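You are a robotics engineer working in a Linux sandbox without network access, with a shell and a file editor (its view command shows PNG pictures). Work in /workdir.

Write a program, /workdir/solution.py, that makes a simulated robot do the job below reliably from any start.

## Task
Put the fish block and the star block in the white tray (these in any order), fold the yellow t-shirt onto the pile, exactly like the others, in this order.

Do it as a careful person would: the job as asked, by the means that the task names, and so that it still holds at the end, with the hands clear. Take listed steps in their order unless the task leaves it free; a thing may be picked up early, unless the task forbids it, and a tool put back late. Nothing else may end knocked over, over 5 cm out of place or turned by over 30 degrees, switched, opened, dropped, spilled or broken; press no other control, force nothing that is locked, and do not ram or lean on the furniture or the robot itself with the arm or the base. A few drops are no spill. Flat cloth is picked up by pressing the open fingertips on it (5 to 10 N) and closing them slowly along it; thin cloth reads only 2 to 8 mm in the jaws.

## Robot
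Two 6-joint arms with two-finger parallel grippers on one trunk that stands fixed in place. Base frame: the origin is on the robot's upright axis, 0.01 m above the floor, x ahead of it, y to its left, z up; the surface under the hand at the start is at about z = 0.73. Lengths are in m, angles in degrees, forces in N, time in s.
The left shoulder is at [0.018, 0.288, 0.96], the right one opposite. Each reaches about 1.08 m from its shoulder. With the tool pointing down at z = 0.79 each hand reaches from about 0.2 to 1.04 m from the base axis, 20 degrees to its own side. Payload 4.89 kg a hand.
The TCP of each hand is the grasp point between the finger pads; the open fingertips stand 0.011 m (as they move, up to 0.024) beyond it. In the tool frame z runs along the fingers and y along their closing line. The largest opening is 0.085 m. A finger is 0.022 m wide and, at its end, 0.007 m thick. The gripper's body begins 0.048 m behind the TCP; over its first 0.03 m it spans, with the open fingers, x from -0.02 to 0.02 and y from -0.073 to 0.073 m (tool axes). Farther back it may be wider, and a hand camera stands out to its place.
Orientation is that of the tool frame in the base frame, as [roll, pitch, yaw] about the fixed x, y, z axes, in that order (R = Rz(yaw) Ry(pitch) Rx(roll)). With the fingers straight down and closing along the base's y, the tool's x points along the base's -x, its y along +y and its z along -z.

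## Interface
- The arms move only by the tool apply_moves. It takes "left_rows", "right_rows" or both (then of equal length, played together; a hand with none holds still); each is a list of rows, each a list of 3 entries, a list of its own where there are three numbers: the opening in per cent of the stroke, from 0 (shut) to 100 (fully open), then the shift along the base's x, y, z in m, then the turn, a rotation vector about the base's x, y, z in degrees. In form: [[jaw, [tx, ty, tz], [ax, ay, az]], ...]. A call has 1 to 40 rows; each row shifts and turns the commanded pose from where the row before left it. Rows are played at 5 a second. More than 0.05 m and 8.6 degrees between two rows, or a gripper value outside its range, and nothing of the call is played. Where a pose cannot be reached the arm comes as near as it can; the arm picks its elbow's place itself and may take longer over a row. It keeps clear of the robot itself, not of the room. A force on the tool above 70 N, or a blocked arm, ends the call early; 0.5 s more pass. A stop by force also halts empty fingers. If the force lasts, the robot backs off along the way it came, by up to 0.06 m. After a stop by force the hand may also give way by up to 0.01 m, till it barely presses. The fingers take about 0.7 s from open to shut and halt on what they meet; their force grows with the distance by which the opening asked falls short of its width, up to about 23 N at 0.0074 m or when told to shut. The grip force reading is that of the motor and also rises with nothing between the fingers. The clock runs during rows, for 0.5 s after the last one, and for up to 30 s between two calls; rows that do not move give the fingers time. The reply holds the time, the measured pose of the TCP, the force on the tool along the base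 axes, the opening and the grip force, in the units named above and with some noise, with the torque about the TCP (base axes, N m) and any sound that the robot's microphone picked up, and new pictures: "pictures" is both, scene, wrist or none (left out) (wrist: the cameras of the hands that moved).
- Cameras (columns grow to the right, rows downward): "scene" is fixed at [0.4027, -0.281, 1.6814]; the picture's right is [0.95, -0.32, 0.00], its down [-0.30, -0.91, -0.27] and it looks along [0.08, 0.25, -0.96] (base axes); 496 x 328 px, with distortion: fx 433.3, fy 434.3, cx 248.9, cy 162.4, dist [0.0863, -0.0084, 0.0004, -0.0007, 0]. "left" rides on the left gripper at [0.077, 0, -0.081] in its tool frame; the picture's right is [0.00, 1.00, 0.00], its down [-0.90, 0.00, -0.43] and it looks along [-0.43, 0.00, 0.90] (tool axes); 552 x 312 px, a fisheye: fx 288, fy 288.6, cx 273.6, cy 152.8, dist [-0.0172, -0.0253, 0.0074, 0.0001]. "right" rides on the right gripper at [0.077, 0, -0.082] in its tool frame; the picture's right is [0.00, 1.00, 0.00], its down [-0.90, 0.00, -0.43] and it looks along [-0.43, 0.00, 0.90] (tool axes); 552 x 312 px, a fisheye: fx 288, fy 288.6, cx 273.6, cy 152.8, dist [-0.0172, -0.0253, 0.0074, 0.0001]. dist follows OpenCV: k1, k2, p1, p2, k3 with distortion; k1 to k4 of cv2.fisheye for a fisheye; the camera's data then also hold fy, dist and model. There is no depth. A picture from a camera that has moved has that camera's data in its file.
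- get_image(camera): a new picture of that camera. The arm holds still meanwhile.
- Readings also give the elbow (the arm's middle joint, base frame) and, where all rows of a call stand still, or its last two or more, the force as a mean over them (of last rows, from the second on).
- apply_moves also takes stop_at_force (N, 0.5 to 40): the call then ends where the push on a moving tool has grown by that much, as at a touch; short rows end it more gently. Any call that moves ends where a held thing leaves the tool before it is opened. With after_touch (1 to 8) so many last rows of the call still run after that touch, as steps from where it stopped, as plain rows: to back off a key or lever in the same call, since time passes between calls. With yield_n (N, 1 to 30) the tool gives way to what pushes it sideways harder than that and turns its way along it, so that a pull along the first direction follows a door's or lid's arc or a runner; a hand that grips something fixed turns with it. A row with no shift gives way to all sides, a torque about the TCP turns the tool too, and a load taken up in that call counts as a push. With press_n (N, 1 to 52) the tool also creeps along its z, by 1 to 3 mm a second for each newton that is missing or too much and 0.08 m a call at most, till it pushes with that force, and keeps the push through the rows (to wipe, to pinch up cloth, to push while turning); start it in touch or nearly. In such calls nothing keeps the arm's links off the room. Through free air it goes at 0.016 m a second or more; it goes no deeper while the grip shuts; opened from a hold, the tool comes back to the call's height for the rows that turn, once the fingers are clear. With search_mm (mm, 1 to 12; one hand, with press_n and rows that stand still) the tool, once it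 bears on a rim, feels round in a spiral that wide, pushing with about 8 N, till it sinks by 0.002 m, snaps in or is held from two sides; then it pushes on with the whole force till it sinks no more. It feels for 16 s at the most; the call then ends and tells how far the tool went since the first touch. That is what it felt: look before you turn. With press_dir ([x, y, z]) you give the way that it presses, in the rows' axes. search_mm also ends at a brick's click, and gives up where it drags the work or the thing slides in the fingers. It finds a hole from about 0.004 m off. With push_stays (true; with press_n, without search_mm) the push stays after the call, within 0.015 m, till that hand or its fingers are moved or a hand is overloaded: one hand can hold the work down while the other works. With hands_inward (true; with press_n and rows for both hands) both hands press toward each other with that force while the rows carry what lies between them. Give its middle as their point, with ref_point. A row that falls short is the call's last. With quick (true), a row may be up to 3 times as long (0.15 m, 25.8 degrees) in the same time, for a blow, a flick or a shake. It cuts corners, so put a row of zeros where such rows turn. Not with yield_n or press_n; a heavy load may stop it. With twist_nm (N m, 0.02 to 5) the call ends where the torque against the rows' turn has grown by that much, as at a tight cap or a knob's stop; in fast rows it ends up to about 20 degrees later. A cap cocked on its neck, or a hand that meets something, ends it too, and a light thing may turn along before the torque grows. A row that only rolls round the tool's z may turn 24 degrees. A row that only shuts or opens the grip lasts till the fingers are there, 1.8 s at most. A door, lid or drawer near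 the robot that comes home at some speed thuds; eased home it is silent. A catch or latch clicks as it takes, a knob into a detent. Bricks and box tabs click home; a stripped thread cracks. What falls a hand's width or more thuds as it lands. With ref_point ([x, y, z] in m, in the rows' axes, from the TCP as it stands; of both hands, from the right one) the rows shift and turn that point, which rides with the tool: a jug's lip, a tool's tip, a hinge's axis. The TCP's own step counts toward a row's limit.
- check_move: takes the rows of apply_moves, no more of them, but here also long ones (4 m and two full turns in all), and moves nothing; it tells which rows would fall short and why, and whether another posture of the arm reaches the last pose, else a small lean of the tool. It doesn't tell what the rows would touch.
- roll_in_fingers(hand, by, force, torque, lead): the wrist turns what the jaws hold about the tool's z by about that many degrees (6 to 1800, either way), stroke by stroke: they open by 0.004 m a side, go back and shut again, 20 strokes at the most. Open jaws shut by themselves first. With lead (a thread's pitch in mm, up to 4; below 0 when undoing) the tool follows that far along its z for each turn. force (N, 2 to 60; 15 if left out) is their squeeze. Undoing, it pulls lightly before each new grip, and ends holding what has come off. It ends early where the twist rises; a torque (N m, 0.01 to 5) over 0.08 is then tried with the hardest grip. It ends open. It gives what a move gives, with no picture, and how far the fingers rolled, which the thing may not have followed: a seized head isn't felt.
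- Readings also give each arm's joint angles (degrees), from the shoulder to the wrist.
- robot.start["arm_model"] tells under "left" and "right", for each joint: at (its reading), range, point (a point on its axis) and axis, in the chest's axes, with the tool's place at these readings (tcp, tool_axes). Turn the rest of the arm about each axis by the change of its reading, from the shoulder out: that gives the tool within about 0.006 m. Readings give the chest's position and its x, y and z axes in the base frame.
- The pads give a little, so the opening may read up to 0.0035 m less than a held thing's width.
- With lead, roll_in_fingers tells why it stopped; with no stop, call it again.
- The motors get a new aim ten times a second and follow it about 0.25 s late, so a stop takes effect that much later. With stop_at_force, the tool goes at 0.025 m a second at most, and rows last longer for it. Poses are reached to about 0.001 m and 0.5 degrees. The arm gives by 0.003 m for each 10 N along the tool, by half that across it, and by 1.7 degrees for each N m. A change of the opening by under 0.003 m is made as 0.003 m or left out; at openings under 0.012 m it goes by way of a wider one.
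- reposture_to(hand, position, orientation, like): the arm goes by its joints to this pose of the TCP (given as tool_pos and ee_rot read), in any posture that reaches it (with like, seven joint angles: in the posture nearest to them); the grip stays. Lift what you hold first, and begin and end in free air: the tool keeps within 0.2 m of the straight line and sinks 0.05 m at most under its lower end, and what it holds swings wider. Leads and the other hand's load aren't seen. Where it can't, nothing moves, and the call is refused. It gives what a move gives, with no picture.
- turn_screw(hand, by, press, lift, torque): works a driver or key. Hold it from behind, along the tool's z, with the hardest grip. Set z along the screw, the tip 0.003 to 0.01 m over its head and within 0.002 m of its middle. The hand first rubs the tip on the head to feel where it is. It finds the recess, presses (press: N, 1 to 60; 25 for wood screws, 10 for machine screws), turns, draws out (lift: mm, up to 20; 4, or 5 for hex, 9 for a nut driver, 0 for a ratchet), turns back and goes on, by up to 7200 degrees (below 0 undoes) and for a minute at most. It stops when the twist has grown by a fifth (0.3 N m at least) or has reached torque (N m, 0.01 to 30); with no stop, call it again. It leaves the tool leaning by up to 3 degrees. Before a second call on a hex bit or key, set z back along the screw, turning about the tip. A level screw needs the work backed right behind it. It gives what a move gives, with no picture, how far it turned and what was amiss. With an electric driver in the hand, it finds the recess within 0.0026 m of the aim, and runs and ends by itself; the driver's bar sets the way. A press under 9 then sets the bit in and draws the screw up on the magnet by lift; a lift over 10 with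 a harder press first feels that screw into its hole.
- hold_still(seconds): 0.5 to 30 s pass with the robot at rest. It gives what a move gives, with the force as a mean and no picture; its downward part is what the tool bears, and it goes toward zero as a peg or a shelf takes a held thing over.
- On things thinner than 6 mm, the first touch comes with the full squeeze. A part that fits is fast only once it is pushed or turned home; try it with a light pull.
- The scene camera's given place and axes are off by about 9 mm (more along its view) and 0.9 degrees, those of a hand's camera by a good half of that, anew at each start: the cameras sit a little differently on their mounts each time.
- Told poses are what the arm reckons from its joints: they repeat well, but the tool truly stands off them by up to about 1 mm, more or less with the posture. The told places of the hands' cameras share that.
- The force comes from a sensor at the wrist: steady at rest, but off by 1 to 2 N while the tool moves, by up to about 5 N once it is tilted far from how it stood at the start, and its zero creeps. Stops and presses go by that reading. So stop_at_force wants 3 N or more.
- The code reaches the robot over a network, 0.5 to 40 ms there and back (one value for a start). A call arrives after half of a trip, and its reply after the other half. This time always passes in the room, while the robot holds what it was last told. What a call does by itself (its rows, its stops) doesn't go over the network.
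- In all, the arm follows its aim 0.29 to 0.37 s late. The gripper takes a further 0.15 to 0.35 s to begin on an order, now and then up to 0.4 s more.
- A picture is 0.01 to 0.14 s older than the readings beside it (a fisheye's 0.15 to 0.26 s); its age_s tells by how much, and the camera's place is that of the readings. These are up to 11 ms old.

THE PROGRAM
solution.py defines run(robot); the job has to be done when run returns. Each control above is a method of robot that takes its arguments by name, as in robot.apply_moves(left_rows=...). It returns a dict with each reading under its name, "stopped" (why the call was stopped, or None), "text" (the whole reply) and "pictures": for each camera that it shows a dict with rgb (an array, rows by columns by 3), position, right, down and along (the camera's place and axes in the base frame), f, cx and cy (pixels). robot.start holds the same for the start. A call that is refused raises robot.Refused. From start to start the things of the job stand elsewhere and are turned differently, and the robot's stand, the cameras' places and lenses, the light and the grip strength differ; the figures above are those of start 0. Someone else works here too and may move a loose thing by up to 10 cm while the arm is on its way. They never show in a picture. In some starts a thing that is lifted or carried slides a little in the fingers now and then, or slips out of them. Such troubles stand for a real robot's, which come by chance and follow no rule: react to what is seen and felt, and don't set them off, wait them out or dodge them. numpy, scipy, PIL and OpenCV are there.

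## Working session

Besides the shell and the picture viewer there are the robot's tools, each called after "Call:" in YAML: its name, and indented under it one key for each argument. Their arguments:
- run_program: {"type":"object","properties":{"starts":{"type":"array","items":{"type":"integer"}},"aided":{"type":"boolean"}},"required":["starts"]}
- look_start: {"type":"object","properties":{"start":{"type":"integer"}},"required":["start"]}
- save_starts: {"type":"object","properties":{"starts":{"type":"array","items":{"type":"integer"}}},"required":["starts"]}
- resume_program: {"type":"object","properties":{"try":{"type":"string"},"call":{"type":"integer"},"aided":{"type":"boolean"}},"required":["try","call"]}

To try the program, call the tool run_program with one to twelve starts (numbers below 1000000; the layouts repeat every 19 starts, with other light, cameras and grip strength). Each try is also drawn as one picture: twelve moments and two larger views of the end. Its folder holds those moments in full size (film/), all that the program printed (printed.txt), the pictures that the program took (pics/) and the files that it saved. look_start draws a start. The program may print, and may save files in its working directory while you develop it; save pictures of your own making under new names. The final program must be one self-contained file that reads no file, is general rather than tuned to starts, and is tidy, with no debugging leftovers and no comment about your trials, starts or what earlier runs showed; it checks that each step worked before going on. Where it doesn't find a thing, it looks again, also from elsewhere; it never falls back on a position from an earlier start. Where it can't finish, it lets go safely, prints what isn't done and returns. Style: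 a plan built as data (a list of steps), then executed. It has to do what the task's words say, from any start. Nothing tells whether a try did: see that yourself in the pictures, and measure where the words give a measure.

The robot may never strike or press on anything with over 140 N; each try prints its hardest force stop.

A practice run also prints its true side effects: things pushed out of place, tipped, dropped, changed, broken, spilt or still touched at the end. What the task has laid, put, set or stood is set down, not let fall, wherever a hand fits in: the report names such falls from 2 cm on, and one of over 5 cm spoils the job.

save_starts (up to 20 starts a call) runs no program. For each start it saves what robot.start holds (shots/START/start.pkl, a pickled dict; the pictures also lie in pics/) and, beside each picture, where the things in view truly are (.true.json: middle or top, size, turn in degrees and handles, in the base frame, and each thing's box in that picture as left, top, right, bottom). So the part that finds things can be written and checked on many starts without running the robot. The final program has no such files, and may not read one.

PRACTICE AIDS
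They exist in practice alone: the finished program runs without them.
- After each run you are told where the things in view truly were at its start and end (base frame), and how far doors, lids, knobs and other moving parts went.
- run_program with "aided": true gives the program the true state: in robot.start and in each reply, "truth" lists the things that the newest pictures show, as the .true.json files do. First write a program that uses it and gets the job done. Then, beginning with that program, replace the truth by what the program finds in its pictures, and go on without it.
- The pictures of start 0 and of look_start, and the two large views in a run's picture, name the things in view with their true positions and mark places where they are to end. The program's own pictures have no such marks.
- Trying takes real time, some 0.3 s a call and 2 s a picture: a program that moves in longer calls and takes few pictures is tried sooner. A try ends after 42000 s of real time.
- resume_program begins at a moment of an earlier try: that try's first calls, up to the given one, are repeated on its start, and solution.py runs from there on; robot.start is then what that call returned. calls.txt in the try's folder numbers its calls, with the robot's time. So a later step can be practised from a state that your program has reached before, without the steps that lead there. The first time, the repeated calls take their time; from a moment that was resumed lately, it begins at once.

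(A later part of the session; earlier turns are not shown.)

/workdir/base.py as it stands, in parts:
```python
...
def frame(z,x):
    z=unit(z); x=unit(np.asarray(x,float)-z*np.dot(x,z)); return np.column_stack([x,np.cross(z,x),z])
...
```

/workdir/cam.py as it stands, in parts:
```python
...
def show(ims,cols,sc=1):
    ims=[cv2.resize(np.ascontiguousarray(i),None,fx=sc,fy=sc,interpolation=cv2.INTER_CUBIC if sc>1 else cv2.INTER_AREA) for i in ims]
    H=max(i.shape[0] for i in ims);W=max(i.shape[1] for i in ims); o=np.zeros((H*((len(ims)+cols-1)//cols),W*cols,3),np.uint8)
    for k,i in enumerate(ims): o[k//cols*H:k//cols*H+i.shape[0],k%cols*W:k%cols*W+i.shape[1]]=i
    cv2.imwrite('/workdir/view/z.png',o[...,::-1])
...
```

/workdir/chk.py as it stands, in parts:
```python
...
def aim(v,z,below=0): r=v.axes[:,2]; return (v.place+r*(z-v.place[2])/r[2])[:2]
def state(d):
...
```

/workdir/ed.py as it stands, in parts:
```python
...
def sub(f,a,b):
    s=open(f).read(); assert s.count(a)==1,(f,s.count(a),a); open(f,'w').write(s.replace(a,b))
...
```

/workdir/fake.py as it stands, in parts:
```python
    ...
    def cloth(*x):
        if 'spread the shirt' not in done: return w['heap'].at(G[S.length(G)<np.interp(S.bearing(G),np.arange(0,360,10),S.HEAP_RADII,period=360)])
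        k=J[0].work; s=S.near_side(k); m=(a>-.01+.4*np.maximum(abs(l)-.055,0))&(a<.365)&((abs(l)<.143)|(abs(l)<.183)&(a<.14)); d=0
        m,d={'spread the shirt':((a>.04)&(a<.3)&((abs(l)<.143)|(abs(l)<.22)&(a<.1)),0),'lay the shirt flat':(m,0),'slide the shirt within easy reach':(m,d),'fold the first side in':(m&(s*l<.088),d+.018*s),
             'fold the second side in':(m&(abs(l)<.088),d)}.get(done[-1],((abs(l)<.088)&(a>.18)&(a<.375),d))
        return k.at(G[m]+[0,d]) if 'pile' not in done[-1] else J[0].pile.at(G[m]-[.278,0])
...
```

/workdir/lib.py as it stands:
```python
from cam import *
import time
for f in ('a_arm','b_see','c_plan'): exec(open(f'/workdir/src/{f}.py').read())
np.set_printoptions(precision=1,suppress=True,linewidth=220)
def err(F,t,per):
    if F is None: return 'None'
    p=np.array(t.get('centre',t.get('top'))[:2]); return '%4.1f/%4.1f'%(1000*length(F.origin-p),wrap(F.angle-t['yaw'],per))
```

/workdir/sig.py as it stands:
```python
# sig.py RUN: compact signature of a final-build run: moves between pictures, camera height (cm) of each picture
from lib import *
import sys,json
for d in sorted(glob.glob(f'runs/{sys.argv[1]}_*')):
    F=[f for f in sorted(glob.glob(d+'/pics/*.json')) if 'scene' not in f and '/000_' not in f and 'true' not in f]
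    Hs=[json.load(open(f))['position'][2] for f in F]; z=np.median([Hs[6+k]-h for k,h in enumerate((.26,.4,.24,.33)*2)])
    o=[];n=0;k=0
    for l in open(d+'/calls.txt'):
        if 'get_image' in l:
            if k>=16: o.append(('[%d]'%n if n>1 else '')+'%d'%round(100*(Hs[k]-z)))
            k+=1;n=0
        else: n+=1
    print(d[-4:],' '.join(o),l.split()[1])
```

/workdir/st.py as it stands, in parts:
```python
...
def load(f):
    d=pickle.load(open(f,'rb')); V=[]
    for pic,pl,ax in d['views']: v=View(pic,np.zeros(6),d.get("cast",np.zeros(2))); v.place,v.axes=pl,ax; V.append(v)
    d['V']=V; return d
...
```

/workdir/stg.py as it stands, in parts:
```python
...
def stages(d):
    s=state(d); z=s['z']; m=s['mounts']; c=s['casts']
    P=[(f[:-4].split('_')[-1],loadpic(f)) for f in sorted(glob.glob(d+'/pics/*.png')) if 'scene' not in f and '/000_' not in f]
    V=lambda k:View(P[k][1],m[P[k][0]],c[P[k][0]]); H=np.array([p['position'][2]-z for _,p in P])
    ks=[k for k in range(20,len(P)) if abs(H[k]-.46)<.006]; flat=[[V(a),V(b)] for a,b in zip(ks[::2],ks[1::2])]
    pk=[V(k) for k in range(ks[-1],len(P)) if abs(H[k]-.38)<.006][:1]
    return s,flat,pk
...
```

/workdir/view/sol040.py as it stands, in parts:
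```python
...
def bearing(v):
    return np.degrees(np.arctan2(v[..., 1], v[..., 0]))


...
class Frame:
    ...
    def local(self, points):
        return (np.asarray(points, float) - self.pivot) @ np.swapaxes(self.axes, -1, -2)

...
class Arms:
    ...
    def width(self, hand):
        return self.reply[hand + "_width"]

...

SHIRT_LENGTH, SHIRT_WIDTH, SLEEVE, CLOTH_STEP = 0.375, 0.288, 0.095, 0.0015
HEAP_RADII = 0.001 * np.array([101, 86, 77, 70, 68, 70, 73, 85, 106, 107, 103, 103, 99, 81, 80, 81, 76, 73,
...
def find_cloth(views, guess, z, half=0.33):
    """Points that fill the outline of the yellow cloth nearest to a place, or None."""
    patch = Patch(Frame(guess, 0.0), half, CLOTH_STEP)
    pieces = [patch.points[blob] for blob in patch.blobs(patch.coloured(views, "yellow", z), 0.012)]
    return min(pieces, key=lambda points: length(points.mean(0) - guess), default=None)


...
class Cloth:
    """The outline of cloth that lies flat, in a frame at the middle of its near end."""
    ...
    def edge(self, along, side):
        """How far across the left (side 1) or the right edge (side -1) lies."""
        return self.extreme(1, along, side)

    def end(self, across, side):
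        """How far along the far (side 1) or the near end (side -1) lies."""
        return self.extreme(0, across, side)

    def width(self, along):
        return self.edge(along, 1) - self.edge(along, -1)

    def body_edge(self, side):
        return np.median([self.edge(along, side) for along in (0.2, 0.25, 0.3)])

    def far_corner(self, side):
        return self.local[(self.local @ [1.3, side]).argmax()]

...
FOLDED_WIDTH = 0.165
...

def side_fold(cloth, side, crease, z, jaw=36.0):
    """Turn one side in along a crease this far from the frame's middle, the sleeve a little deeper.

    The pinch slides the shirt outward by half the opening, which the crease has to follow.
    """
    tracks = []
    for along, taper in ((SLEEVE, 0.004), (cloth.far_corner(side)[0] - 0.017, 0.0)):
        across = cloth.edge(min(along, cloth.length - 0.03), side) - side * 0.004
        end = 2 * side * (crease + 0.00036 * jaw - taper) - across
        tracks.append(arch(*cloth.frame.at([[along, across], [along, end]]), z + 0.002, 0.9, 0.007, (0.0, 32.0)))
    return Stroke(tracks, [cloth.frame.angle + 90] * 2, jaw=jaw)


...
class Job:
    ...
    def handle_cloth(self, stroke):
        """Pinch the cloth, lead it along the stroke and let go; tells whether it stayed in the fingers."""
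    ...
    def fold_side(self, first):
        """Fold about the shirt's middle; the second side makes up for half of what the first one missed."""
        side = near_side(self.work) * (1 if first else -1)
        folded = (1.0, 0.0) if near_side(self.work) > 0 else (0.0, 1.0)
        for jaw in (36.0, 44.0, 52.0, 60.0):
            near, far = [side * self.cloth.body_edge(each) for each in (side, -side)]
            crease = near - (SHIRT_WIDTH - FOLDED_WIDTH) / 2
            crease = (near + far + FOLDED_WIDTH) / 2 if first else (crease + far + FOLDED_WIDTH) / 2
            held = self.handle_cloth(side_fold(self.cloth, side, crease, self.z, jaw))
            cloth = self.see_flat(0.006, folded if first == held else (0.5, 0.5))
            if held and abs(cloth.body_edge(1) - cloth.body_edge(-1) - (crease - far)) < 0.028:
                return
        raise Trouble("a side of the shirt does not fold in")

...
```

```bash
cd /workdir; cat > t26.py <<'E'
# cache of outlines at the three flat stages
from stg import *
def one(d):
    if not state(d): return None
    s,flat,pk=stages(d); z=s['z']; g=aim(flat[-1][0],z); P=find_cloth(pk,aim(pk[0],z),z+.012)
    S=[find_cloth(v,g,z+u) for v,u in zip(flat[-3:],(.004,.006,.006))]
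    return d[5:8]+'_'+d.split('start')[-1],S,bearing(P.mean(0)-S[2].mean(0))
if __name__=='__main__':
    pickle.dump([r for r in Pool(2).map(one,sum([sorted(glob.glob(f'runs/{a}_*')) for a in sys.argv[1:]],[]),1) if r],open('flat.pkl','wb'))
E
OMP_NUM_THREADS=1 python t26.py 033 035 040 041
cat > t27.py <<'E'
from lib import *
def peaks(c,e):
    o=[]
    for s in (1,-1):
        q=c.local[abs(c.local[:,1]-e-s*.055)<.035]; o.append(q[q[:,0]<q[:,0].min()+.004].mean(0))
    return np.array(o)
R=[]
for n,S,a in pickle.load(open('flat.pkl','rb')):
    c0=Cloth(S[0],a); f=-np.sign(c0.frame.local(S[1].mean(0))[1]); c1=Cloth(S[1],a,(1.,0.) if f>0 else (0.,1.)); c2=Cloth(S[2],a)
    b0=(c0.body_edge(1)+c0.body_edge(-1))/2; p0=peaks(c0,b0)
    s=-f; near,far=s*c1.body_edge(s),s*c1.body_edge(-s); b1=near-SHIRT_WIDTH/2; p1=peaks(c1,s*b1); k1=s*p1[:,1].mean(); cr=(b1+FOLDED_WIDTH/2+far+FOLDED_WIDTH)/2
    p2=peaks(c2,0); k2=p2[:,1].mean()
    v=1000*np.r_[np.ptp(p0,axis=0),np.ptp(p1,axis=0),f*(p0[:,1].mean()-b0),k1-b1,k1-far,k1-s*c1.edge(.06,f),cr-k1,[sd*(c2.edge(.06,sd)-k2) for sd in(f,-f)],c2.width(.06),c2.width(.25)]
    R.append(v); print('%-9s'%n,*['%4.0f'%x for x in v])
A=np.array(R); print('da0 d0 da1 d1 off0 off1 k-far gap1a plan2 gap1 gap2 ws wb'); print(A.mean(0)); print(A.std(0))
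for x,y in((4,9),(4,7),(8,10)):
    k=np.polyfit(A[:,x],A[:,y],1); print(x,y,'%.2f %.1f'%tuple(k),'resid %.1f'%(A[:,y]-np.polyval(k,A[:,x])).std())
E
OMP_NUM_THREADS=1 python t27.py
```

```text
033_0        1   94    3   94    5  -10   71   72   94   77   81  159  164
033_1        3   95    4   96    1  -11   72   72   93   80   85  164  171
033_13       1   94    2   94    4   -5   76   76   88   81   86  167  164
033_14       6   92    2   93   -2  -12   73   74   93   76   90  166  168
033_15       2   94    8   93   -5   -7   82   82   87   82   81  163  164
033_17       2   95    4   95    4  -15   68   69   97   70   96  166  161
033_2        0   96    6   96   -6   -7   78   80   88   80   85  165  165
033_22       5   95    3   95   -6    1   85   88   81   91   70  161  159
033_376      2   93    2   93   15   -7   74   74   90   75   93  167  168
033_5        2   93    1   95    2  -10   78   77   90   80   86  166  167
033_6        5   93    5   95   15  -16   72   72   96   74   99  173  168
033_8        4   95    6   93    0  -15   64   65   99   71   95  165  161
035_1000     3   93    2   95    4  -14   72   73   95   74   88  162  167
035_1001     5   97    3   96   -2    1   86   86   80   89   74  163  168
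035_1002    11   94    5   95  -12    4   92   92   76   94   70  163  167
035_1003     5   93    7   94   -2   -3   78   79   86   82   86  168  167
035_1004     5   95    4   95   -5    6   89   89   76   91   70  161  164
035_1005     5   95    2   95    1  -11   72   73   93   77   90  167  163
035_1006     2   94    2   94    3   -9   76   80   90   83   80  163  163
035_1007     3   92    4   93    5  -19   63   63  102   66  103  169  167
035_1008     2   93    3   95    3  -12   68   67   96   73   91  164  163
035_1009     7   96    1   94   -5   -5   76   76   88   78   89  167  168
035_1011     4   93    1   94   -4   -1   76   75   87   76   80  157  155
040_1012     1   93    0   94    2   -7   75   76   89   82   82  164  163
040_1013     1   93    5   89    5  -19   61   60  103   62  105  167  163
040_1014     9   92    3   94   -9    1   87   87   80   89   73  161  164
040_1015     2   93    3   94    2   -1   81   81   84   83   72  155  160
040_1016     1   95    1   94   -1   -6   73   73   90   76   79  155  161
040_1017     4   91    0   91   -2   -8   77   80   89   81   87  168  166
040_1018     4   94    2   94   -0  -12   72   71   94   76   83  159  166
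040_1019     7   94    1   92   -5  -10   72   72   93   78   91  170  167
040_1020     5   93    1   94   -7   -0   79   79   84   82   80  163  162
040_1021     0   93    6   94    7  -12   72   72   94   75   91  166  169
040_1022     2   95    2   96  -15   11   94   93   72   94   65  159  162
040_1023     3   95    2   92    2   -8   73   73   91   78   82  159  161
041_1024     3   95    0   94    4  -10   70   70   93   72   86  158  165
041_1025     1   95    1   95    7   -7   77   77   89   84   79  163  163
041_1026     0   95    5   95    5  -16   65   66   99   69   89  157  158
041_1027     2   94    2   94    4   -9   70   71   93   72   84  156  160
041_1028     4   95    0   94   -1   -9   83   82   87   83   81  164  170
041_1030     5   93    4   96   -7    3   84   87   80   90   70  160  162
041_1031     2   88    2   91    6  -11   71   72   94   78   91  169  165
041_1032     1   90    1   92    4   -3   81   82   85   85   79  164  164
041_1033     0   97    3   95    6   -8   78   77   89   82   86  167  170
041_1034     1   92    2   92    4  -13   72   74   94   75   93  168  167
041_1035     4   96    0   96   -3   -3   81   82   85   82   74  156  164
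da0 d0 da1 d1 off0 off1 k-far gap1a plan2 gap1 gap2 ws wb
[  3.3  93.8   2.8  94.    0.5  -7.3  75.8  76.3  89.5  79.3  84.1 163.4 164.5]
[2.4 1.6 1.9 1.4 5.9 6.6 7.1 7.3 6.7 6.9 8.8 4.3 3.3]
4 9 -0.73 79.6 resid 5.3
4 7 -0.81 76.7 resid 5.5
8 10 1.19 -22.7 resid 3.9
```

```bash
cd /workdir && cat ed.py final.sh mk.sh && cp -r src view/src040 && python - <<'E'
from ed import *
sub(B,"SHIRT_LENGTH, SHIRT_WIDTH, SLEEVE, CLOTH_STEP = 0.375, 0.288, 0.095, 0.0015",
      "SHIRT_LENGTH, SHIRT_WIDTH, COLLAR_WIDTH, SLEEVE, CLOTH_STEP = 0.375, 0.288, 0.09, 0.095, 0.0015")
sub(B,"""    def far_corner(self, side):""",
'''    def neck(self, guess):
        """How far across the middle between the collar's two peaks lies; the guess, where they do not show."""
        left, right = [min(guess + side * np.arange(0.012, 0.08, 0.001), key=lambda across: self.end(across, -1))
                       for side in (1, -1)]
        return (left + right) / 2 if abs(left - right - COLLAR_WIDTH) < 0.015 else guess

    def far_corner(self, side):''')
sub(C,'''def side_fold(cloth, side, crease, z, jaw=36.0):
    """Turn one side in along a crease this far from the frame's middle, the sleeve a little deeper.
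''','''def side_fold(cloth, side, creases, z, jaw=36.0):
    """Turn one side in, the sleeve a little deeper; creases: how far from the frame's middle, at sleeve and hem.
''')
sub(C,"""    for along, taper in ((SLEEVE, 0.004), (cloth.far_corner(side)[0] - 0.017, 0.0)):""",
      """    for along, crease in zip((SLEEVE, cloth.far_corner(side)[0] - 0.017), creases - np.array([0.003, 0.0])):""")
sub(C,"(crease + 0.00036 * jaw - taper)","(crease + 0.00036 * jaw)")
sub(D,'''        """Fold about the shirt's middle; the second side makes up for half of what the first one missed."""''',
      '''        """Fold about the middle of collar and body; the second side makes up for half of what the first missed."""''')
sub(D,"""            crease = near - (SHIRT_WIDTH - FOLDED_WIDTH) / 2
            crease = (near + far + FOLDED_WIDTH) / 2 if first else (crease + far + FOLDED_WIDTH) / 2
            held = self.handle_cloth(side_fold(self.cloth, side, crease, self.z, jaw))
""","""            middle = (near + far) / 2 if first else near - SHIRT_WIDTH / 2
            creases = np.array([side * self.cloth.neck(side * middle), middle]) + FOLDED_WIDTH / 2
            if not first:
                creases = (creases + far + FOLDED_WIDTH) / 2
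            held = self.handle_cloth(side_fold(self.cloth, side, creases, self.z, jaw))
""")
sub(D,"(crease - far)) < 0.028","(creases[1] - far)) < 0.028")
E
cat > t28.py <<'E'
from lib import *
exec(open('t27.py').read().split('R=[]')[0])
R=[]
for n,S,a in pickle.load(open('flat.pkl','rb')):
    c0=Cloth(S[0],a); f=-np.sign(c0.frame.local(S[1].mean(0))[1]); c1=Cloth(S[1],a,(1.,0.) if f>0 else (0.,1.))
    b0=(c0.body_edge(1)+c0.body_edge(-1))/2; b1=c1.body_edge(-f)+f*SHIRT_WIDTH/2
    t=time.time(); R.append([1000*(c.neck(b)-peaks(c,b)[:,1].mean()) for c,b in((c0,b0),(c1,b1))]+[c0.neck(b0)==b0,c1.neck(b1)==b1,time.time()-t])
R=np.array(R); print(R.mean(0),R.std(0),abs(R).max(0))
E
OMP_NUM_THREADS=1 python t28.py; ./mk.sh; OMP_NUM_THREADS=1 timeout 550 python fake.py 0 1 2 5 6 10 2>&1 | tail -20 | cut -c1-200; ./final.sh; diff view/sol040.py solution.py; awk 'length>120' solution.py
```

```text
A,B,C,D=['/workdir/src/%s.py'%x for x in('a_arm','b_see','c_plan','d_job')]
def sub(f,a,b):
    s=open(f).read(); assert s.count(a)==1,(f,s.count(a),a); open(f,'w').write(s.replace(a,b))
def span(f,a,b,new):
    s=open(f).read(); i=s.index(a); j=s.index(b,i+1); open(f,'w').write(s[:i]+new+s[j:])
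#!/bin/bash
cd /workdir; cat src/a_arm.py src/b_see.py src/c_plan.py src/d_job.py > solution.py
#!/bin/bash
# mk.sh [extra dev files]
cd /workdir; cat src/a_arm.py src/b_see.py src/c_plan.py src/d_job.py src/x_dev.py "$@" > solution.py
[-0.1 -0.2  0.1  0.   0. ] [1.1 1.2 0.2 0.  0. ] [2.9 2.6 1.  0.  0. ]
0 gap 0.010 t 227 
1 gap 0.008 t 234 
2 gap 0.013 t 254 
5 gap 0.019 t 234 
6 gap 0.016 t 239 
10 gap 0.019 t 248 
678c678
< SHIRT_LENGTH, SHIRT_WIDTH, SLEEVE, CLOTH_STEP = 0.375, 0.288, 0.095, 0.0015
---
> SHIRT_LENGTH, SHIRT_WIDTH, COLLAR_WIDTH, SLEEVE, CLOTH_STEP = 0.375, 0.288, 0.09, 0.095, 0.0015
784a785,790
>     def neck(self, guess):
>         """How far across the middle between the collar's two peaks lies; the guess, where they do not show."""
>         left, right = [min(guess + side * np.arange(0.012, 0.08, 0.001), key=lambda across: self.end(across, -1))
>                        for side in (1, -1)]
>         return (left + right) / 2 if abs(left - right - COLLAR_WIDTH) < 0.015 else guess
> 
848,849c854,855
< def side_fold(cloth, side, crease, z, jaw=36.0):
<     """Turn one side in along a crease this far from the frame's middle, the sleeve a little deeper.
---
> def side_fold(cloth, side, creases, z, jaw=36.0):
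>     """Turn one side in, the sleeve a little deeper; creases: how far from the frame's middle, at sleeve and hem.
854c860
<     for along, taper in ((SLEEVE, 0.004), (cloth.far_corner(side)[0] - 0.017, 0.0)):
---
>     for along, crease in zip((SLEEVE, cloth.far_corner(side)[0] - 0.017), creases - np.array([0.003, 0.0])):
856c862
<         end = 2 * side * (crease + 0.00036 * jaw - taper) - across
---
>         end = 2 * side * (crease + 0.00036 * jaw) - across
1409c1415
<         """Fold about the shirt's middle; the second side makes up for half of what the first one missed."""
---
>         """Fold about the middle of collar and body; the second side makes up for half of what the first missed."""
1414,1416c1420,1424
<             crease = near - (SHIRT_WIDTH - FOLDED_WIDTH) / 2
<             crease = (near + far + FOLDED_WIDTH) / 2 if first else (crease + far + FOLDED_WIDTH) / 2
<             held = self.handle_cloth(side_fold(self.cloth, side, crease, self.z, jaw))
---
>             middle = (near + far) / 2 if first else near - SHIRT_WIDTH / 2
>             creases = np.array([side * self.cloth.neck(side * middle), middle]) + FOLDED_WIDTH / 2
>             if not first:
>                 creases = (creases + far + FOLDED_WIDTH) / 2
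>             held = self.handle_cloth(side_fold(self.cloth, side, creases, self.z, jaw))
1418c1426
<             if held and abs(cloth.body_edge(1) - cloth.body_edge(-1) - (crease - far)) < 0.028:
---
>             if held and abs(cloth.body_edge(1) - cloth.body_edge(-1) - (creases[1] - far)) < 0.028:
```

```bash
cd /workdir && cat > t29.py <<'E'
from lib import *
R=[]
for n,S,a in pickle.load(open('flat.pkl','rb')):
    c0=Cloth(S[0],a); f=-np.sign(c0.frame.local(S[1].mean(0))[1]); c1=Cloth(S[1],a,(1.,0.) if f>0 else (0.,1.))
    b0=(c0.body_edge(1)+c0.body_edge(-1))/2; b1=c1.body_edge(-f)+f*SHIRT_WIDTH/2
    for c,g in((c0,b0),(c1,b1)):
        l,r=[min(g+s*np.arange(.012,.08,.001),key=lambda x:c.end(x,-1)) for s in(1,-1)]; R.append(1000*(l-r))
print(np.percentile(R,[0,5,25,50,75,95,100]))
E
OMP_NUM_THREADS=1 python t29.py
```

```text
[85. 87. 89. 90. 91. 93. 93.]
```

```bash
cd /workdir && cp solution.py view/sol042.py
```

```text
(no output)
```

Call:
run_program:
  starts: [1036,1037,1038,1039,1040,1041,1042,1043,1044,1045,1046,1047]

```text
start 1036: the program ran to its end; ended at 328 s after 167 calls; force stops 0; side effects: none; picture: runs/042_start1036/film.png
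truly, at the start (base frame, m): fish block middle [0.653, -0.021, 0.748], turned -105.0 degrees; white tray top [0.753, -0.115, 0.738], turned -130.0 degrees; star block middle [0.602, -0.105, 0.748], turned -134.0 degrees; yellow t-shirt middle [0.841, -0.331, 0.768], its own corners (two of the hem, then the upper outer ends) [[0.752, -0.281, 0.738], [0.812, -0.351, 0.736], [0.835, -0.43, 0.738], [0.888, -0.241, 0.735]], the middle of its top edge [0.935, -0.373, 0.745], 23% lying open; boat block middle [0.75, -0.172, 0.752], turned -130.0 degrees; print block tray middle [0.753, -0.115, 0.74], turned -130.0 degrees
truly, at the end (base frame, m): fish block middle [0.757, -0.062, 0.752], turned -130.0 degrees; white tray top [0.754, -0.117, 0.738], turned -130.0 degrees; star block middle [0.702, -0.126, 0.752], turned -131.0 degrees; yellow t-shirt middle [1.111, 0.328, 0.792], its own corners (two of the hem, then the upper outer ends) [[1.182, 0.299, 0.797], [1.135, 0.251, 0.794], [1.073, 0.277, 0.788], [1.122, 0.307, 0.789]], the middle of its top edge [1.188, 0.278, 0.782], 28% lying open

start 1037: the program ran to its end; ended at 293 s after 159 calls; force stops 0; side effects: none; picture: runs/042_start1037/film.png
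truly, at the start (base frame, m): fish block middle [0.788, -0.106, 0.75], turned 131.0 degrees; white tray top [0.652, -0.163, 0.74], turned 126.0 degrees; star block middle [0.737, -0.024, 0.75], turned 113.0 degrees; yellow t-shirt middle [0.512, -0.298, 0.77], its own corners (two of the hem, then the upper outer ends) [[0.579, -0.22, 0.739], [0.498, -0.265, 0.737], [0.416, -0.272, 0.74], [0.591, -0.362, 0.737]], the middle of its top edge [0.453, -0.382, 0.747], 23% lying open; boat block middle [0.597, -0.147, 0.754], turned 126.0 degrees; print block tray middle [0.652, -0.163, 0.741], turned 126.0 degrees
truly, at the end (base frame, m): fish block middle [0.703, -0.179, 0.754], turned 126.0 degrees; white tray top [0.65, -0.164, 0.74], turned 126.0 degrees; star block middle [0.652, -0.109, 0.754], turned 126.0 degrees; yellow t-shirt middle [0.979, -0.694, 0.793], its own corners (two of the hem, then the upper outer ends) [[0.899, -0.731, 0.789], [0.911, -0.665, 0.793], [0.97, -0.645, 0.792], [0.959, -0.698, 0.798]], the middle of its top edge [0.881, -0.712, 0.782], 30% lying open; boat block middle [0.595, -0.147, 0.754], turned 126.0 degrees; print block tray middle [0.65, -0.164, 0.741], turned 126.0 degrees

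start 1038: the program ran to its end; ended at 295 s after 159 calls; force stops 0; side effects: none; picture: runs/042_start1038/film.png
truly, at the start (base frame, m): fish block middle [0.6, 0.067, 0.761], turned -141.0 degrees; white tray top [0.649, -0.052, 0.752], turned -138.0 degrees; star block middle [0.514, 0.017, 0.761], turned -158.0 degrees; yellow t-shirt middle [0.711, -0.27, 0.781], its own corners (two of the hem, then the upper outer ends) [[0.62, -0.225, 0.751], [0.683, -0.292, 0.749], [0.71, -0.37, 0.752], [0.755, -0.179, 0.748]], the middle of its top edge [0.807, -0.308, 0.758], 23% lying open; print block tray middle [0.649, -0.052, 0.753], turned -138.0 degrees; boat block middle [0.638, -0.108, 0.765], turned -138.0 degrees
truly, at the end (base frame, m): fish block middle [0.658, 0.001, 0.765], turned -139.0 degrees; white tray top [0.649, -0.052, 0.752], turned -139.0 degrees; star block middle [0.595, -0.057, 0.765], turned -138.0 degrees; yellow t-shirt middle [1.059, 0.336, 0.805], its own corners (two of the hem, then the upper outer ends) [[1.123, 0.296, 0.802], [1.065, 0.25, 0.809], [1.045, 0.287, 0.806], [1.09, 0.322, 0.801]], the middle of its top edge [1.119, 0.259, 0.794], 28% lying open

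start 1039: the program ran to its end; ended at 290 s after 159 calls; force stops 0; side effects: none; picture: runs/042_start1039/film.png
truly, at the start (base frame, m): fish block middle [0.683, 0.067, 0.757], turned 159.0 degrees; white tray top [0.563, -0.002, 0.747], turned 134.0 degrees; star block middle [0.607, 0.141, 0.757], turned 145.0 degrees; yellow t-shirt middle [0.42, -0.143, 0.777], its own corners (two of the hem, then the upper outer ends) [[0.462, -0.05, 0.746], [0.397, -0.116, 0.745], [0.32, -0.145, 0.747], [0.513, -0.183, 0.744]], the middle of its top edge [0.386, -0.241, 0.754], 23% lying open; boat block middle [0.506, 0.006, 0.761], turned 134.0 degrees; print block tray middle [0.563, -0.002, 0.749], turned 134.0 degrees
truly, at the end (base frame, m): fish block middle [0.618, -0.008, 0.761], turned 134.0 degrees; white tray top [0.564, -0.001, 0.747], turned 134.0 degrees; star block middle [0.557, 0.055, 0.761], turned 134.0 degrees; yellow t-shirt middle [0.995, -0.426, 0.801], its own corners (two of the hem, then the upper outer ends) [[0.944, -0.499, 0.796], [0.915, -0.436, 0.799], [0.959, -0.373, 0.797], [0.996, -0.456, 0.795]], the middle of its top edge [0.919, -0.488, 0.79], 29% lying open

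start 1040: the program ran to its end; ended at 289 s after 159 calls; force stops 0; side effects: none; picture: runs/042_start1040/film.png
truly, at the start (base frame, m): fish block middle [0.768, -0.018, 0.76], turned 139.0 degrees; white tray top [0.653, -0.089, 0.75], turned 130.0 degrees; star block middle [0.729, 0.045, 0.76], turned 136.0 degrees; yellow t-shirt middle [0.492, -0.224, 0.779], its own corners (two of the hem, then the upper outer ends) [[0.546, -0.138, 0.749], [0.473, -0.194, 0.747], [0.393, -0.213, 0.75], [0.579, -0.276, 0.747]], the middle of its top edge [0.445, -0.316, 0.756], 23% lying open; boat block middle [0.597, -0.077, 0.764], turned 130.0 degrees; print block tray middle [0.653, -0.089, 0.751], turned 130.0 degrees
truly, at the end (base frame, m): fish block middle [0.706, -0.1, 0.764], turned 130.0 degrees; white tray top [0.652, -0.089, 0.75], turned 130.0 degrees; star block middle [0.65, -0.035, 0.764], turned 130.0 degrees; yellow t-shirt middle [1.018, -0.514, 0.803], its own corners (two of the hem, then the upper outer ends) [[0.974, -0.575, 0.798], [0.958, -0.514, 0.799], [0.972, -0.511, 0.798], [1.005, -0.546, 0.8]], the middle of its top edge [0.927, -0.569, 0.789], 29% lying open

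start 1041: the program ran to its end; ended at 290 s after 159 calls; force stops 0; side effects: none; picture: runs/042_start1041/film.png
truly, at the start (base frame, m): fish block middle [0.735, 0.254, 0.758], turned 135.0 degrees; white tray top [0.621, 0.18, 0.748], turned 142.0 degrees; star block middle [0.66, 0.325, 0.758], turned 140.0 degrees; yellow t-shirt middle [0.449, 0.047, 0.778], its own corners (two of the hem, then the upper outer ends) [[0.497, 0.136, 0.747], [0.428, 0.075, 0.745], [0.349, 0.051, 0.748], [0.539, 0.0, 0.745]], the middle of its top edge [0.408, -0.048, 0.755], 23% lying open; boat block middle [0.564, 0.181, 0.762], turned 142.0 degrees; print block tray middle [0.621, 0.18, 0.749], turned 142.0 degrees
truly, at the end (base frame, m): fish block middle [0.675, 0.182, 0.762], turned 142.0 degrees; white tray top [0.622, 0.182, 0.748], turned 142.0 degrees; star block middle [0.609, 0.235, 0.762], turned 142.0 degrees; yellow t-shirt middle [1.117, -0.211, 0.802], its own corners (two of the hem, then the upper outer ends) [[1.106, -0.296, 0.799], [1.056, -0.264, 0.799], [1.052, -0.213, 0.798], [1.126, -0.205, 0.807]], the middle of its top edge [1.09, -0.304, 0.792], 28% lying open; boat block middle [0.565, 0.182, 0.762], turned 142.0 degrees; print block tray middle [0.622, 0.182, 0.749], turned 142.0 degrees

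start 1042: the program ran to its end; ended at 298 s after 159 calls; force stops 0; side effects: none; picture: runs/042_start1042/film.png
truly, at the start (base frame, m): fish block middle [0.701, -0.001, 0.75], turned 117.0 degrees; white tray top [0.586, -0.071, 0.74], turned 132.0 degrees; star block middle [0.649, 0.058, 0.75], turned 140.0 degrees; yellow t-shirt middle [0.452, -0.237, 0.77], its own corners (two of the hem, then the upper outer ends) [[0.5, -0.148, 0.739], [0.431, -0.209, 0.737], [0.352, -0.232, 0.74], [0.542, -0.284, 0.737]], the middle of its top edge [0.411, -0.332, 0.747], 23% lying open; boat block middle [0.53, -0.061, 0.754], turned 132.0 degrees; print block tray middle [0.586, -0.071, 0.742], turned 132.0 degrees
truly, at the end (base frame, m): fish block middle [0.64, -0.081, 0.754], turned 132.0 degrees; white tray top [0.586, -0.07, 0.74], turned 132.0 degrees; star block middle [0.581, -0.017, 0.754], turned 132.0 degrees; yellow t-shirt middle [1.012, -0.526, 0.794], its own corners (two of the hem, then the upper outer ends) [[0.98, -0.614, 0.793], [0.937, -0.559, 0.791], [0.954, -0.52, 0.79], [1.06, -0.549, 0.794]], the middle of its top edge [0.95, -0.601, 0.784], 27% lying open

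start 1043: the program ran to its end; ended at 298 s after 159 calls; force stops 0; side effects: none; picture: runs/042_start1043/film.png
truly, at the start (base frame, m): fish block middle [0.677, 0.146, 0.754], turned -145.0 degrees; white tray top [0.73, 0.015, 0.744], turned -136.0 degrees; star block middle [0.582, 0.076, 0.754], turned -149.0 degrees; yellow t-shirt middle [0.85, -0.146, 0.774], its own corners (two of the hem, then the upper outer ends) [[0.767, -0.087, 0.743], [0.82, -0.164, 0.741], [0.834, -0.244, 0.744], [0.907, -0.062, 0.741]], the middle of its top edge [0.94, -0.198, 0.751], 23% lying open; boat block middle [0.722, -0.042, 0.758], turned -136.0 degrees
truly, at the end (base frame, m): fish block middle [0.737, 0.068, 0.758], turned -136.0 degrees; white tray top [0.73, 0.014, 0.744], turned -136.0 degrees; star block middle [0.677, 0.008, 0.758], turned -136.0 degrees; yellow t-shirt middle [1.095, 0.415, 0.797], its own corners (two of the hem, then the upper outer ends) [[1.157, 0.349, 0.797], [1.084, 0.331, 0.794], [1.061, 0.407, 0.796], [1.127, 0.408, 0.792]], the middle of its top edge [1.128, 0.322, 0.786], 29% lying open

start 1044: the program ran to its end; ended at 300 s after 159 calls; force stops 0; side effects: none; picture: runs/042_start1044/film.png
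truly, at the start (base frame, m): fish block middle [0.699, -0.028, 0.75], turned 143.0 degrees; white tray top [0.571, -0.066, 0.74], turned 133.0 degrees; star block middle [0.634, 0.042, 0.75], turned 135.0 degrees; yellow t-shirt middle [0.448, -0.243, 0.77], its own corners (two of the hem, then the upper outer ends) [[0.495, -0.152, 0.739], [0.426, -0.214, 0.737], [0.348, -0.239, 0.74], [0.538, -0.288, 0.737]], the middle of its top edge [0.408, -0.338, 0.747], 23% lying open; boat block middle [0.515, -0.058, 0.754], turned 133.0 degrees; print block tray middle [0.571, -0.066, 0.742], turned 133.0 degrees
truly, at the end (base frame, m): fish block middle [0.626, -0.075, 0.754], turned 133.0 degrees; white tray top [0.572, -0.066, 0.74], turned 133.0 degrees; star block middle [0.566, -0.012, 0.754], turned 133.0 degrees; yellow t-shirt middle [0.974, -0.545, 0.795], its own corners (two of the hem, then the upper outer ends) [[0.959, -0.64, 0.788], [0.889, -0.603, 0.794], [0.935, -0.524, 0.792], [0.992, -0.557, 0.799]], the middle of its top edge [0.936, -0.627, 0.789], 28% lying open

start 1045: the program ran to its end; ended at 294 s after 159 calls; force stops 0; side effects: none; picture: runs/042_start1045/film.png
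truly, at the start (base frame, m): fish block middle [0.74, -0.067, 0.762], turned 130.0 degrees; white tray top [0.607, -0.126, 0.752], turned 135.0 degrees; star block middle [0.65, 0.019, 0.762], turned 164.0 degrees; yellow t-shirt middle [0.457, -0.282, 0.782], its own corners (two of the hem, then the upper outer ends) [[0.508, -0.194, 0.751], [0.437, -0.253, 0.749], [0.357, -0.274, 0.752], [0.546, -0.331, 0.749]], the middle of its top edge [0.413, -0.376, 0.759], 23% lying open; boat block middle [0.551, -0.119, 0.766], turned 135.0 degrees; print block tray middle [0.607, -0.126, 0.754], turned 135.0 degrees
truly, at the end (base frame, m): fish block middle [0.664, -0.133, 0.766], turned 135.0 degrees; white tray top [0.609, -0.126, 0.752], turned 135.0 degrees; star block middle [0.602, -0.071, 0.766], turned 135.0 degrees; yellow t-shirt middle [1.032, -0.51, 0.805], its own corners (two of the hem, then the upper outer ends) [[0.968, -0.565, 0.803], [0.955, -0.5, 0.801], [1.002, -0.471, 0.806], [1.025, -0.553, 0.802]], the middle of its top edge [0.94, -0.538, 0.794], 29% lying open; boat block middle [0.552, -0.118, 0.766], turned 135.0 degrees

start 1046: the program ran to its end; ended at 303 s after 159 calls; force stops 0; side effects: none; picture: runs/042_start1046/film.png
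truly, at the start (base frame, m): fish block middle [0.659, 0.144, 0.76], turned -140.0 degrees; white tray top [0.731, 0.049, 0.75], turned -144.0 degrees; star block middle [0.573, 0.113, 0.76], turned -146.0 degrees; yellow t-shirt middle [0.815, -0.163, 0.78], its own corners (two of the hem, then the upper outer ends) [[0.732, -0.103, 0.749], [0.784, -0.18, 0.747], [0.798, -0.261, 0.75], [0.872, -0.079, 0.747]], the middle of its top edge [0.904, -0.215, 0.757], 23% lying open; print block tray middle [0.731, 0.049, 0.752], turned -144.0 degrees; boat block middle [0.715, -0.006, 0.764], turned -144.0 degrees
truly, at the end (base frame, m): fish block middle [0.677, 0.048, 0.764], turned -143.0 degrees; white tray top [0.733, 0.048, 0.75], turned -144.0 degrees; star block middle [0.748, 0.1, 0.764], turned -144.0 degrees; yellow t-shirt middle [1.071, 0.489, 0.804], its own corners (two of the hem, then the upper outer ends) [[1.135, 0.508, 0.812], [1.119, 0.439, 0.799], [1.073, 0.424, 0.801], [1.092, 0.5, 0.807]], the middle of its top edge [1.16, 0.455, 0.792], 28% lying open

start 1047: the program ran to its end; ended at 325 s after 177 calls; force stops 0; side effects: none; picture: runs/042_start1047/film.png
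truly, at the start (base frame, m): fish block middle [0.757, 0.219, 0.746], turned 148.0 degrees; white tray top [0.675, 0.117, 0.736], turned 146.0 degrees; star block middle [0.67, 0.276, 0.746], turned 137.0 degrees; yellow t-shirt middle [0.511, -0.034, 0.766], its own corners (two of the hem, then the upper outer ends) [[0.517, 0.068, 0.735], [0.48, -0.017, 0.733], [0.419, -0.072, 0.736], [0.612, -0.038, 0.733]], the middle of its top edge [0.514, -0.137, 0.743], 23% lying open; boat block middle [0.618, 0.114, 0.75], turned 146.0 degrees; print block tray middle [0.675, 0.117, 0.737], turned 146.0 degrees
truly, at the end (base frame, m): fish block middle [0.728, 0.121, 0.75], turned 146.0 degrees; white tray top [0.675, 0.118, 0.736], turned 146.0 degrees; star block middle [0.655, 0.17, 0.75], turned 146.0 degrees; yellow t-shirt middle [1.186, -0.016, 0.789], its own corners (two of the hem, then the upper outer ends) [[1.198, -0.099, 0.781], [1.147, -0.058, 0.788], [1.114, -0.063, 0.785], [1.153, -0.047, 0.799]], the middle of its top edge [1.16, -0.115, 0.777], 29% lying open
```

```bash
cd /workdir; OMP_NUM_THREADS=1 python sig.py 042 | grep -E '^(1036|1047)' | cut -c1-260; OMP_NUM_THREADS=1 python t25.py 042 2>/dev/null; OMP_NUM_THREADS=1 python chk.py 042
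```

```text
1036 36 30 24 [7]30 30 24 [7]30 42 30 [6]30 42 [5]42 42 [5]46 46 [5]46 46 [5]46 46 [5]46 46 [5]38 36 36 [6]36 36 36 36 [5]40 40 36 36 [6]36 36 30 [6]30 30 327.9
1047 36 30 24 [7]30 30 24 [7]30 42 30 [6]30 42 [5]46 46 [5]46 46 [5]46 46 [5]46 46 [5]38 36 36 [6]36 36 [6]36 36 36 36 [5]40 40 36 36 [6]36 36 [6]36 36 30 [6]30 30 325.3
first flat strip gap1 gap2 pkstar star slope collar | boxangle out(front rear l r)
042_1036    -1    8   -5   89   81   -7   -8    6    1   -1   10    1   10    4
042_1037    -1    7   -9   94   77  -16  -13    3   -8    1    7    2    9    4
042_1038    -1    6    9   70   88    0    2    4    8    3   10    3    5    1
042_1039    -1    5  -11   94   73  -13  -13    3   -8    3   11    2    4    4
042_1040    -1    1   -2   84   80   -5   -4    0   -4    2    8    1    6    2
042_1041     1   -6    8   70   86    7    7    0    7    3    8    1    3    6
042_1042    -1   -2   -3   85   78    1   -2   -0   -3    1   12    1    3    3
042_1043    -1    4   -6   87   78   -2   -2    7    9   -2    8    1    4    5
042_1044    -1    6   -2   87   82   -7   -6    5    2   -3    9    2    8    2
042_1045    -1    4   -2   84   80   -6   -2    5    6   -2    8    1    8    4
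042_1046    -1   -3    3   78   82   -3   -3    2    1   -1    7    2    5    1
042_1047     1  -16    6   78   90   10    9   -2    6    1    9    1    8    5
mean      -0.7  1.1 -1.1 83.5 81.2 -3.4 -3.0  2.8  1.4  0.4  8.8  1.5  6.1  3.4
sd         0.7  6.7  6.1  7.6  4.6  7.1  6.4  2.6  5.8  2.1  1.6  0.7  2.4  1.5
1036 rear,side,front,side [-2.  4. -2.  3.] size [195. 187.] | at home [-2.  2. -2.  5.]
1037 rear,side,front,side [-8.  8.  2. 12.] size [193. 200.] | at home [-7.  5.  3. 15.]
1038 rear,side,front,side [-3.  0.  4.  4.] size [199. 184.] | at home [-1. -3.  2.  6.]
1039 rear,side,front,side [-8.  1. 10.  9.] size [202. 190.] | at home [-8.  1. 13.  9.]
1040 rear,side,front,side [-2. -1.  8.  2.] size [205. 181.] | at home [-0. -3.  9.  4.]
1041 rear,side,front,side [ 1. -5. -1.  8.] size [199. 183.] | at home [ 2. -2.  2. 13.]
1042 rear,side,front,side [-7.  2.  9.  1.] size [201. 183.] | at home [-6.  0.  9.  3.]
1043 rear,side,front,side [-5. 10.  5. -1.] size [198. 189.] | at home [-5.  7.  5.  4.]
1044 rear,side,front,side [-6.  7.  1.  7.] size [194. 194.] | at home [-5. 10.  2.  4.]
1045 rear,side,front,side [-4.  6.  3.  4.] size [198. 189.] | at home [-2.  3.  2.  8.]
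1046 rear,side,front,side [-5. -4.  4. -1.] size [198. 175.] | at home [-4. -5.  6.  1.]
1047 rear,side,front,side [-3.  4.  8.  6.] size [204. 190.] | at home [ 5.  6.  9. 11.]
```

View /workdir/view/z.png

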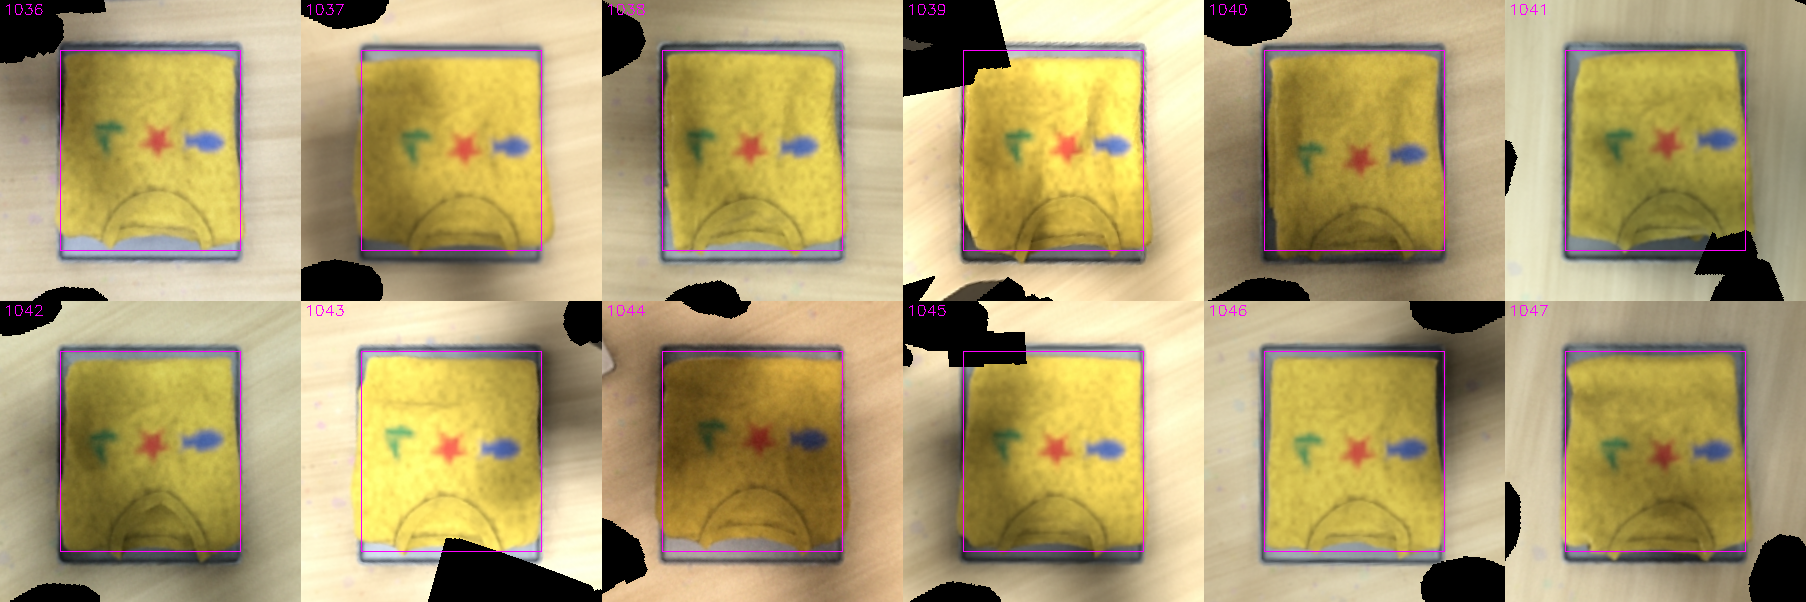

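```bash
cd /workdir && cp flat.pkl flat_old.pkl && OMP_NUM_THREADS=1 python t26.py 042 && OMP_NUM_THREADS=1 python t27.py && cat > t30.py <<'E'
from t25 import *
def two(d):
    r=one(d)
    if not r: return None
    s=state(d); o=s['pile'].local(find_cloth(s['after'],s['pile'].origin,s['z']+.054))
    w=[1000*np.ptp(o[abs(o[:,0]-a)<.012,1]) for a in(-.07,0,.07)]
    return np.r_[int(d[5:8]),r[1][[1,3,4]],w,1000*np.ptp(o[:,1])]
if __name__=='__main__':
    A=np.array([r for r in Pool(2).map(two,sum([sorted(glob.glob(f'runs/{a}_*')) for a in sys.argv[1:]],[]),1) if r is not None]); np.save('w.npy',A)
    for k in np.unique(A[:,0]): print(k,A[A[:,0]==k,1:].mean(0),A[A[:,0]==k,1:].std(0))
    for y in(6,7):
        X=np.c_[A[:,2:4]-80,np.ones(len(A))]; c=np.linalg.lstsq(X,A[:,y],rcond=None)[0]; print(y,['%.2f'%v for v in c],(A[:,y]-X@c).std())
E
OMP_NUM_THREADS=1 python t30.py 040 041 042 2>/dev/null
```

```text
042_1036     2   93    0   92    8   -6   84   85   85   89   81  170  167
042_1037     1   93    3   94    6    3   94   92   75   95   76  171  177
042_1038     2   93    4   93    6  -17   67   68   99   70   88  157  163
042_1039     1   98    3   95    5    1   90   90   78   94   73  166  170
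042_1040     3   97    1   93    1   -7   81   82   87   84   80  165  167
042_1041     2   94    8   96   -5   -7   68   69   93   70   86  156  161
042_1042     5   94    2   95   -1   -0   79   81   84   85   78  163  166
042_1043     1   93    0   94    3   -2   85   85   82   87   78  164  168
042_1044     1   94    0   94    6  -10   84   85   87   86   82  168  171
042_1045     1   93    1   94    3   -5   81   82   86   85   80  165  165
042_1046     3   91    2   92   -2   -7   73   74   91   78   82  160  162
042_1047     4   94    5   93  -16   -3   77   79   87   78   90  168  161
da0 d0 da1 d1 off0 off1 k-far gap1a plan2 gap1 gap2 ws wb
[  2.1  93.9   2.5  93.8   1.3  -5.1  80.3  80.8  86.1  83.4  81.1 164.5 166.4]
[1.2 1.6 2.1 1.1 6.4 5.2 7.8 7.2 6.1 7.7 4.7 4.5 4.4]
4 9 0.56 82.7 resid 6.9
4 7 0.41 80.3 resid 6.7
8 10 0.62 28.1 resid 2.9
40.0 [ -1.8  79.8  82.5 168.9 177.3 181.  184.8] [5.9 7.3 9.9 2.9 2.4 5.5 4.4]
41.0 [  2.3  79.4  83.  169.9 175.8 177.  180.7] [4.8 6.3 6.8 4.2 3.1 5.1 5. ]
42.0 [  1.1  83.5  81.2 171.3 178.8 185.  187.2] [6.7 7.6 4.6 5.8 4.9 7.  6.1]
6 ['0.86', '0.75', '178.63'] 5.614283415384354
7 ['0.83', '0.81', '181.74'] 4.436994170875399
```

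```bash
cd /workdir && python - <<'E'
from ed import *
sub(C,"creases - np.array([0.003, 0.0])","creases - np.array([0.005, 0.0])")
sub(D,"""            creases = np.array([side * self.cloth.neck(side * middle), middle]) + FOLDED_WIDTH / 2
""","""            neck = side * self.cloth.neck(side * middle)
            creases = np.array([0.6 * neck + 0.4 * middle, middle]) + FOLDED_WIDTH / 2
""")
E
./mk.sh; OMP_NUM_THREADS=1 timeout 550 python fake.py 0 1 2>&1 | tail -4 | cut -c1-200; ./final.sh; diff view/sol042.py solution.py; awk 'length>120' solution.py; cp solution.py view/sol043.py
```

```text
0 gap 0.010 t 227 
1 gap 0.008 t 234 
860c860
<     for along, crease in zip((SLEEVE, cloth.far_corner(side)[0] - 0.017), creases - np.array([0.003, 0.0])):
---
>     for along, crease in zip((SLEEVE, cloth.far_corner(side)[0] - 0.017), creases - np.array([0.005, 0.0])):
1421c1421,1422
<             creases = np.array([side * self.cloth.neck(side * middle), middle]) + FOLDED_WIDTH / 2
---
>             neck = side * self.cloth.neck(side * middle)
>             creases = np.array([0.6 * neck + 0.4 * middle, middle]) + FOLDED_WIDTH / 2
```

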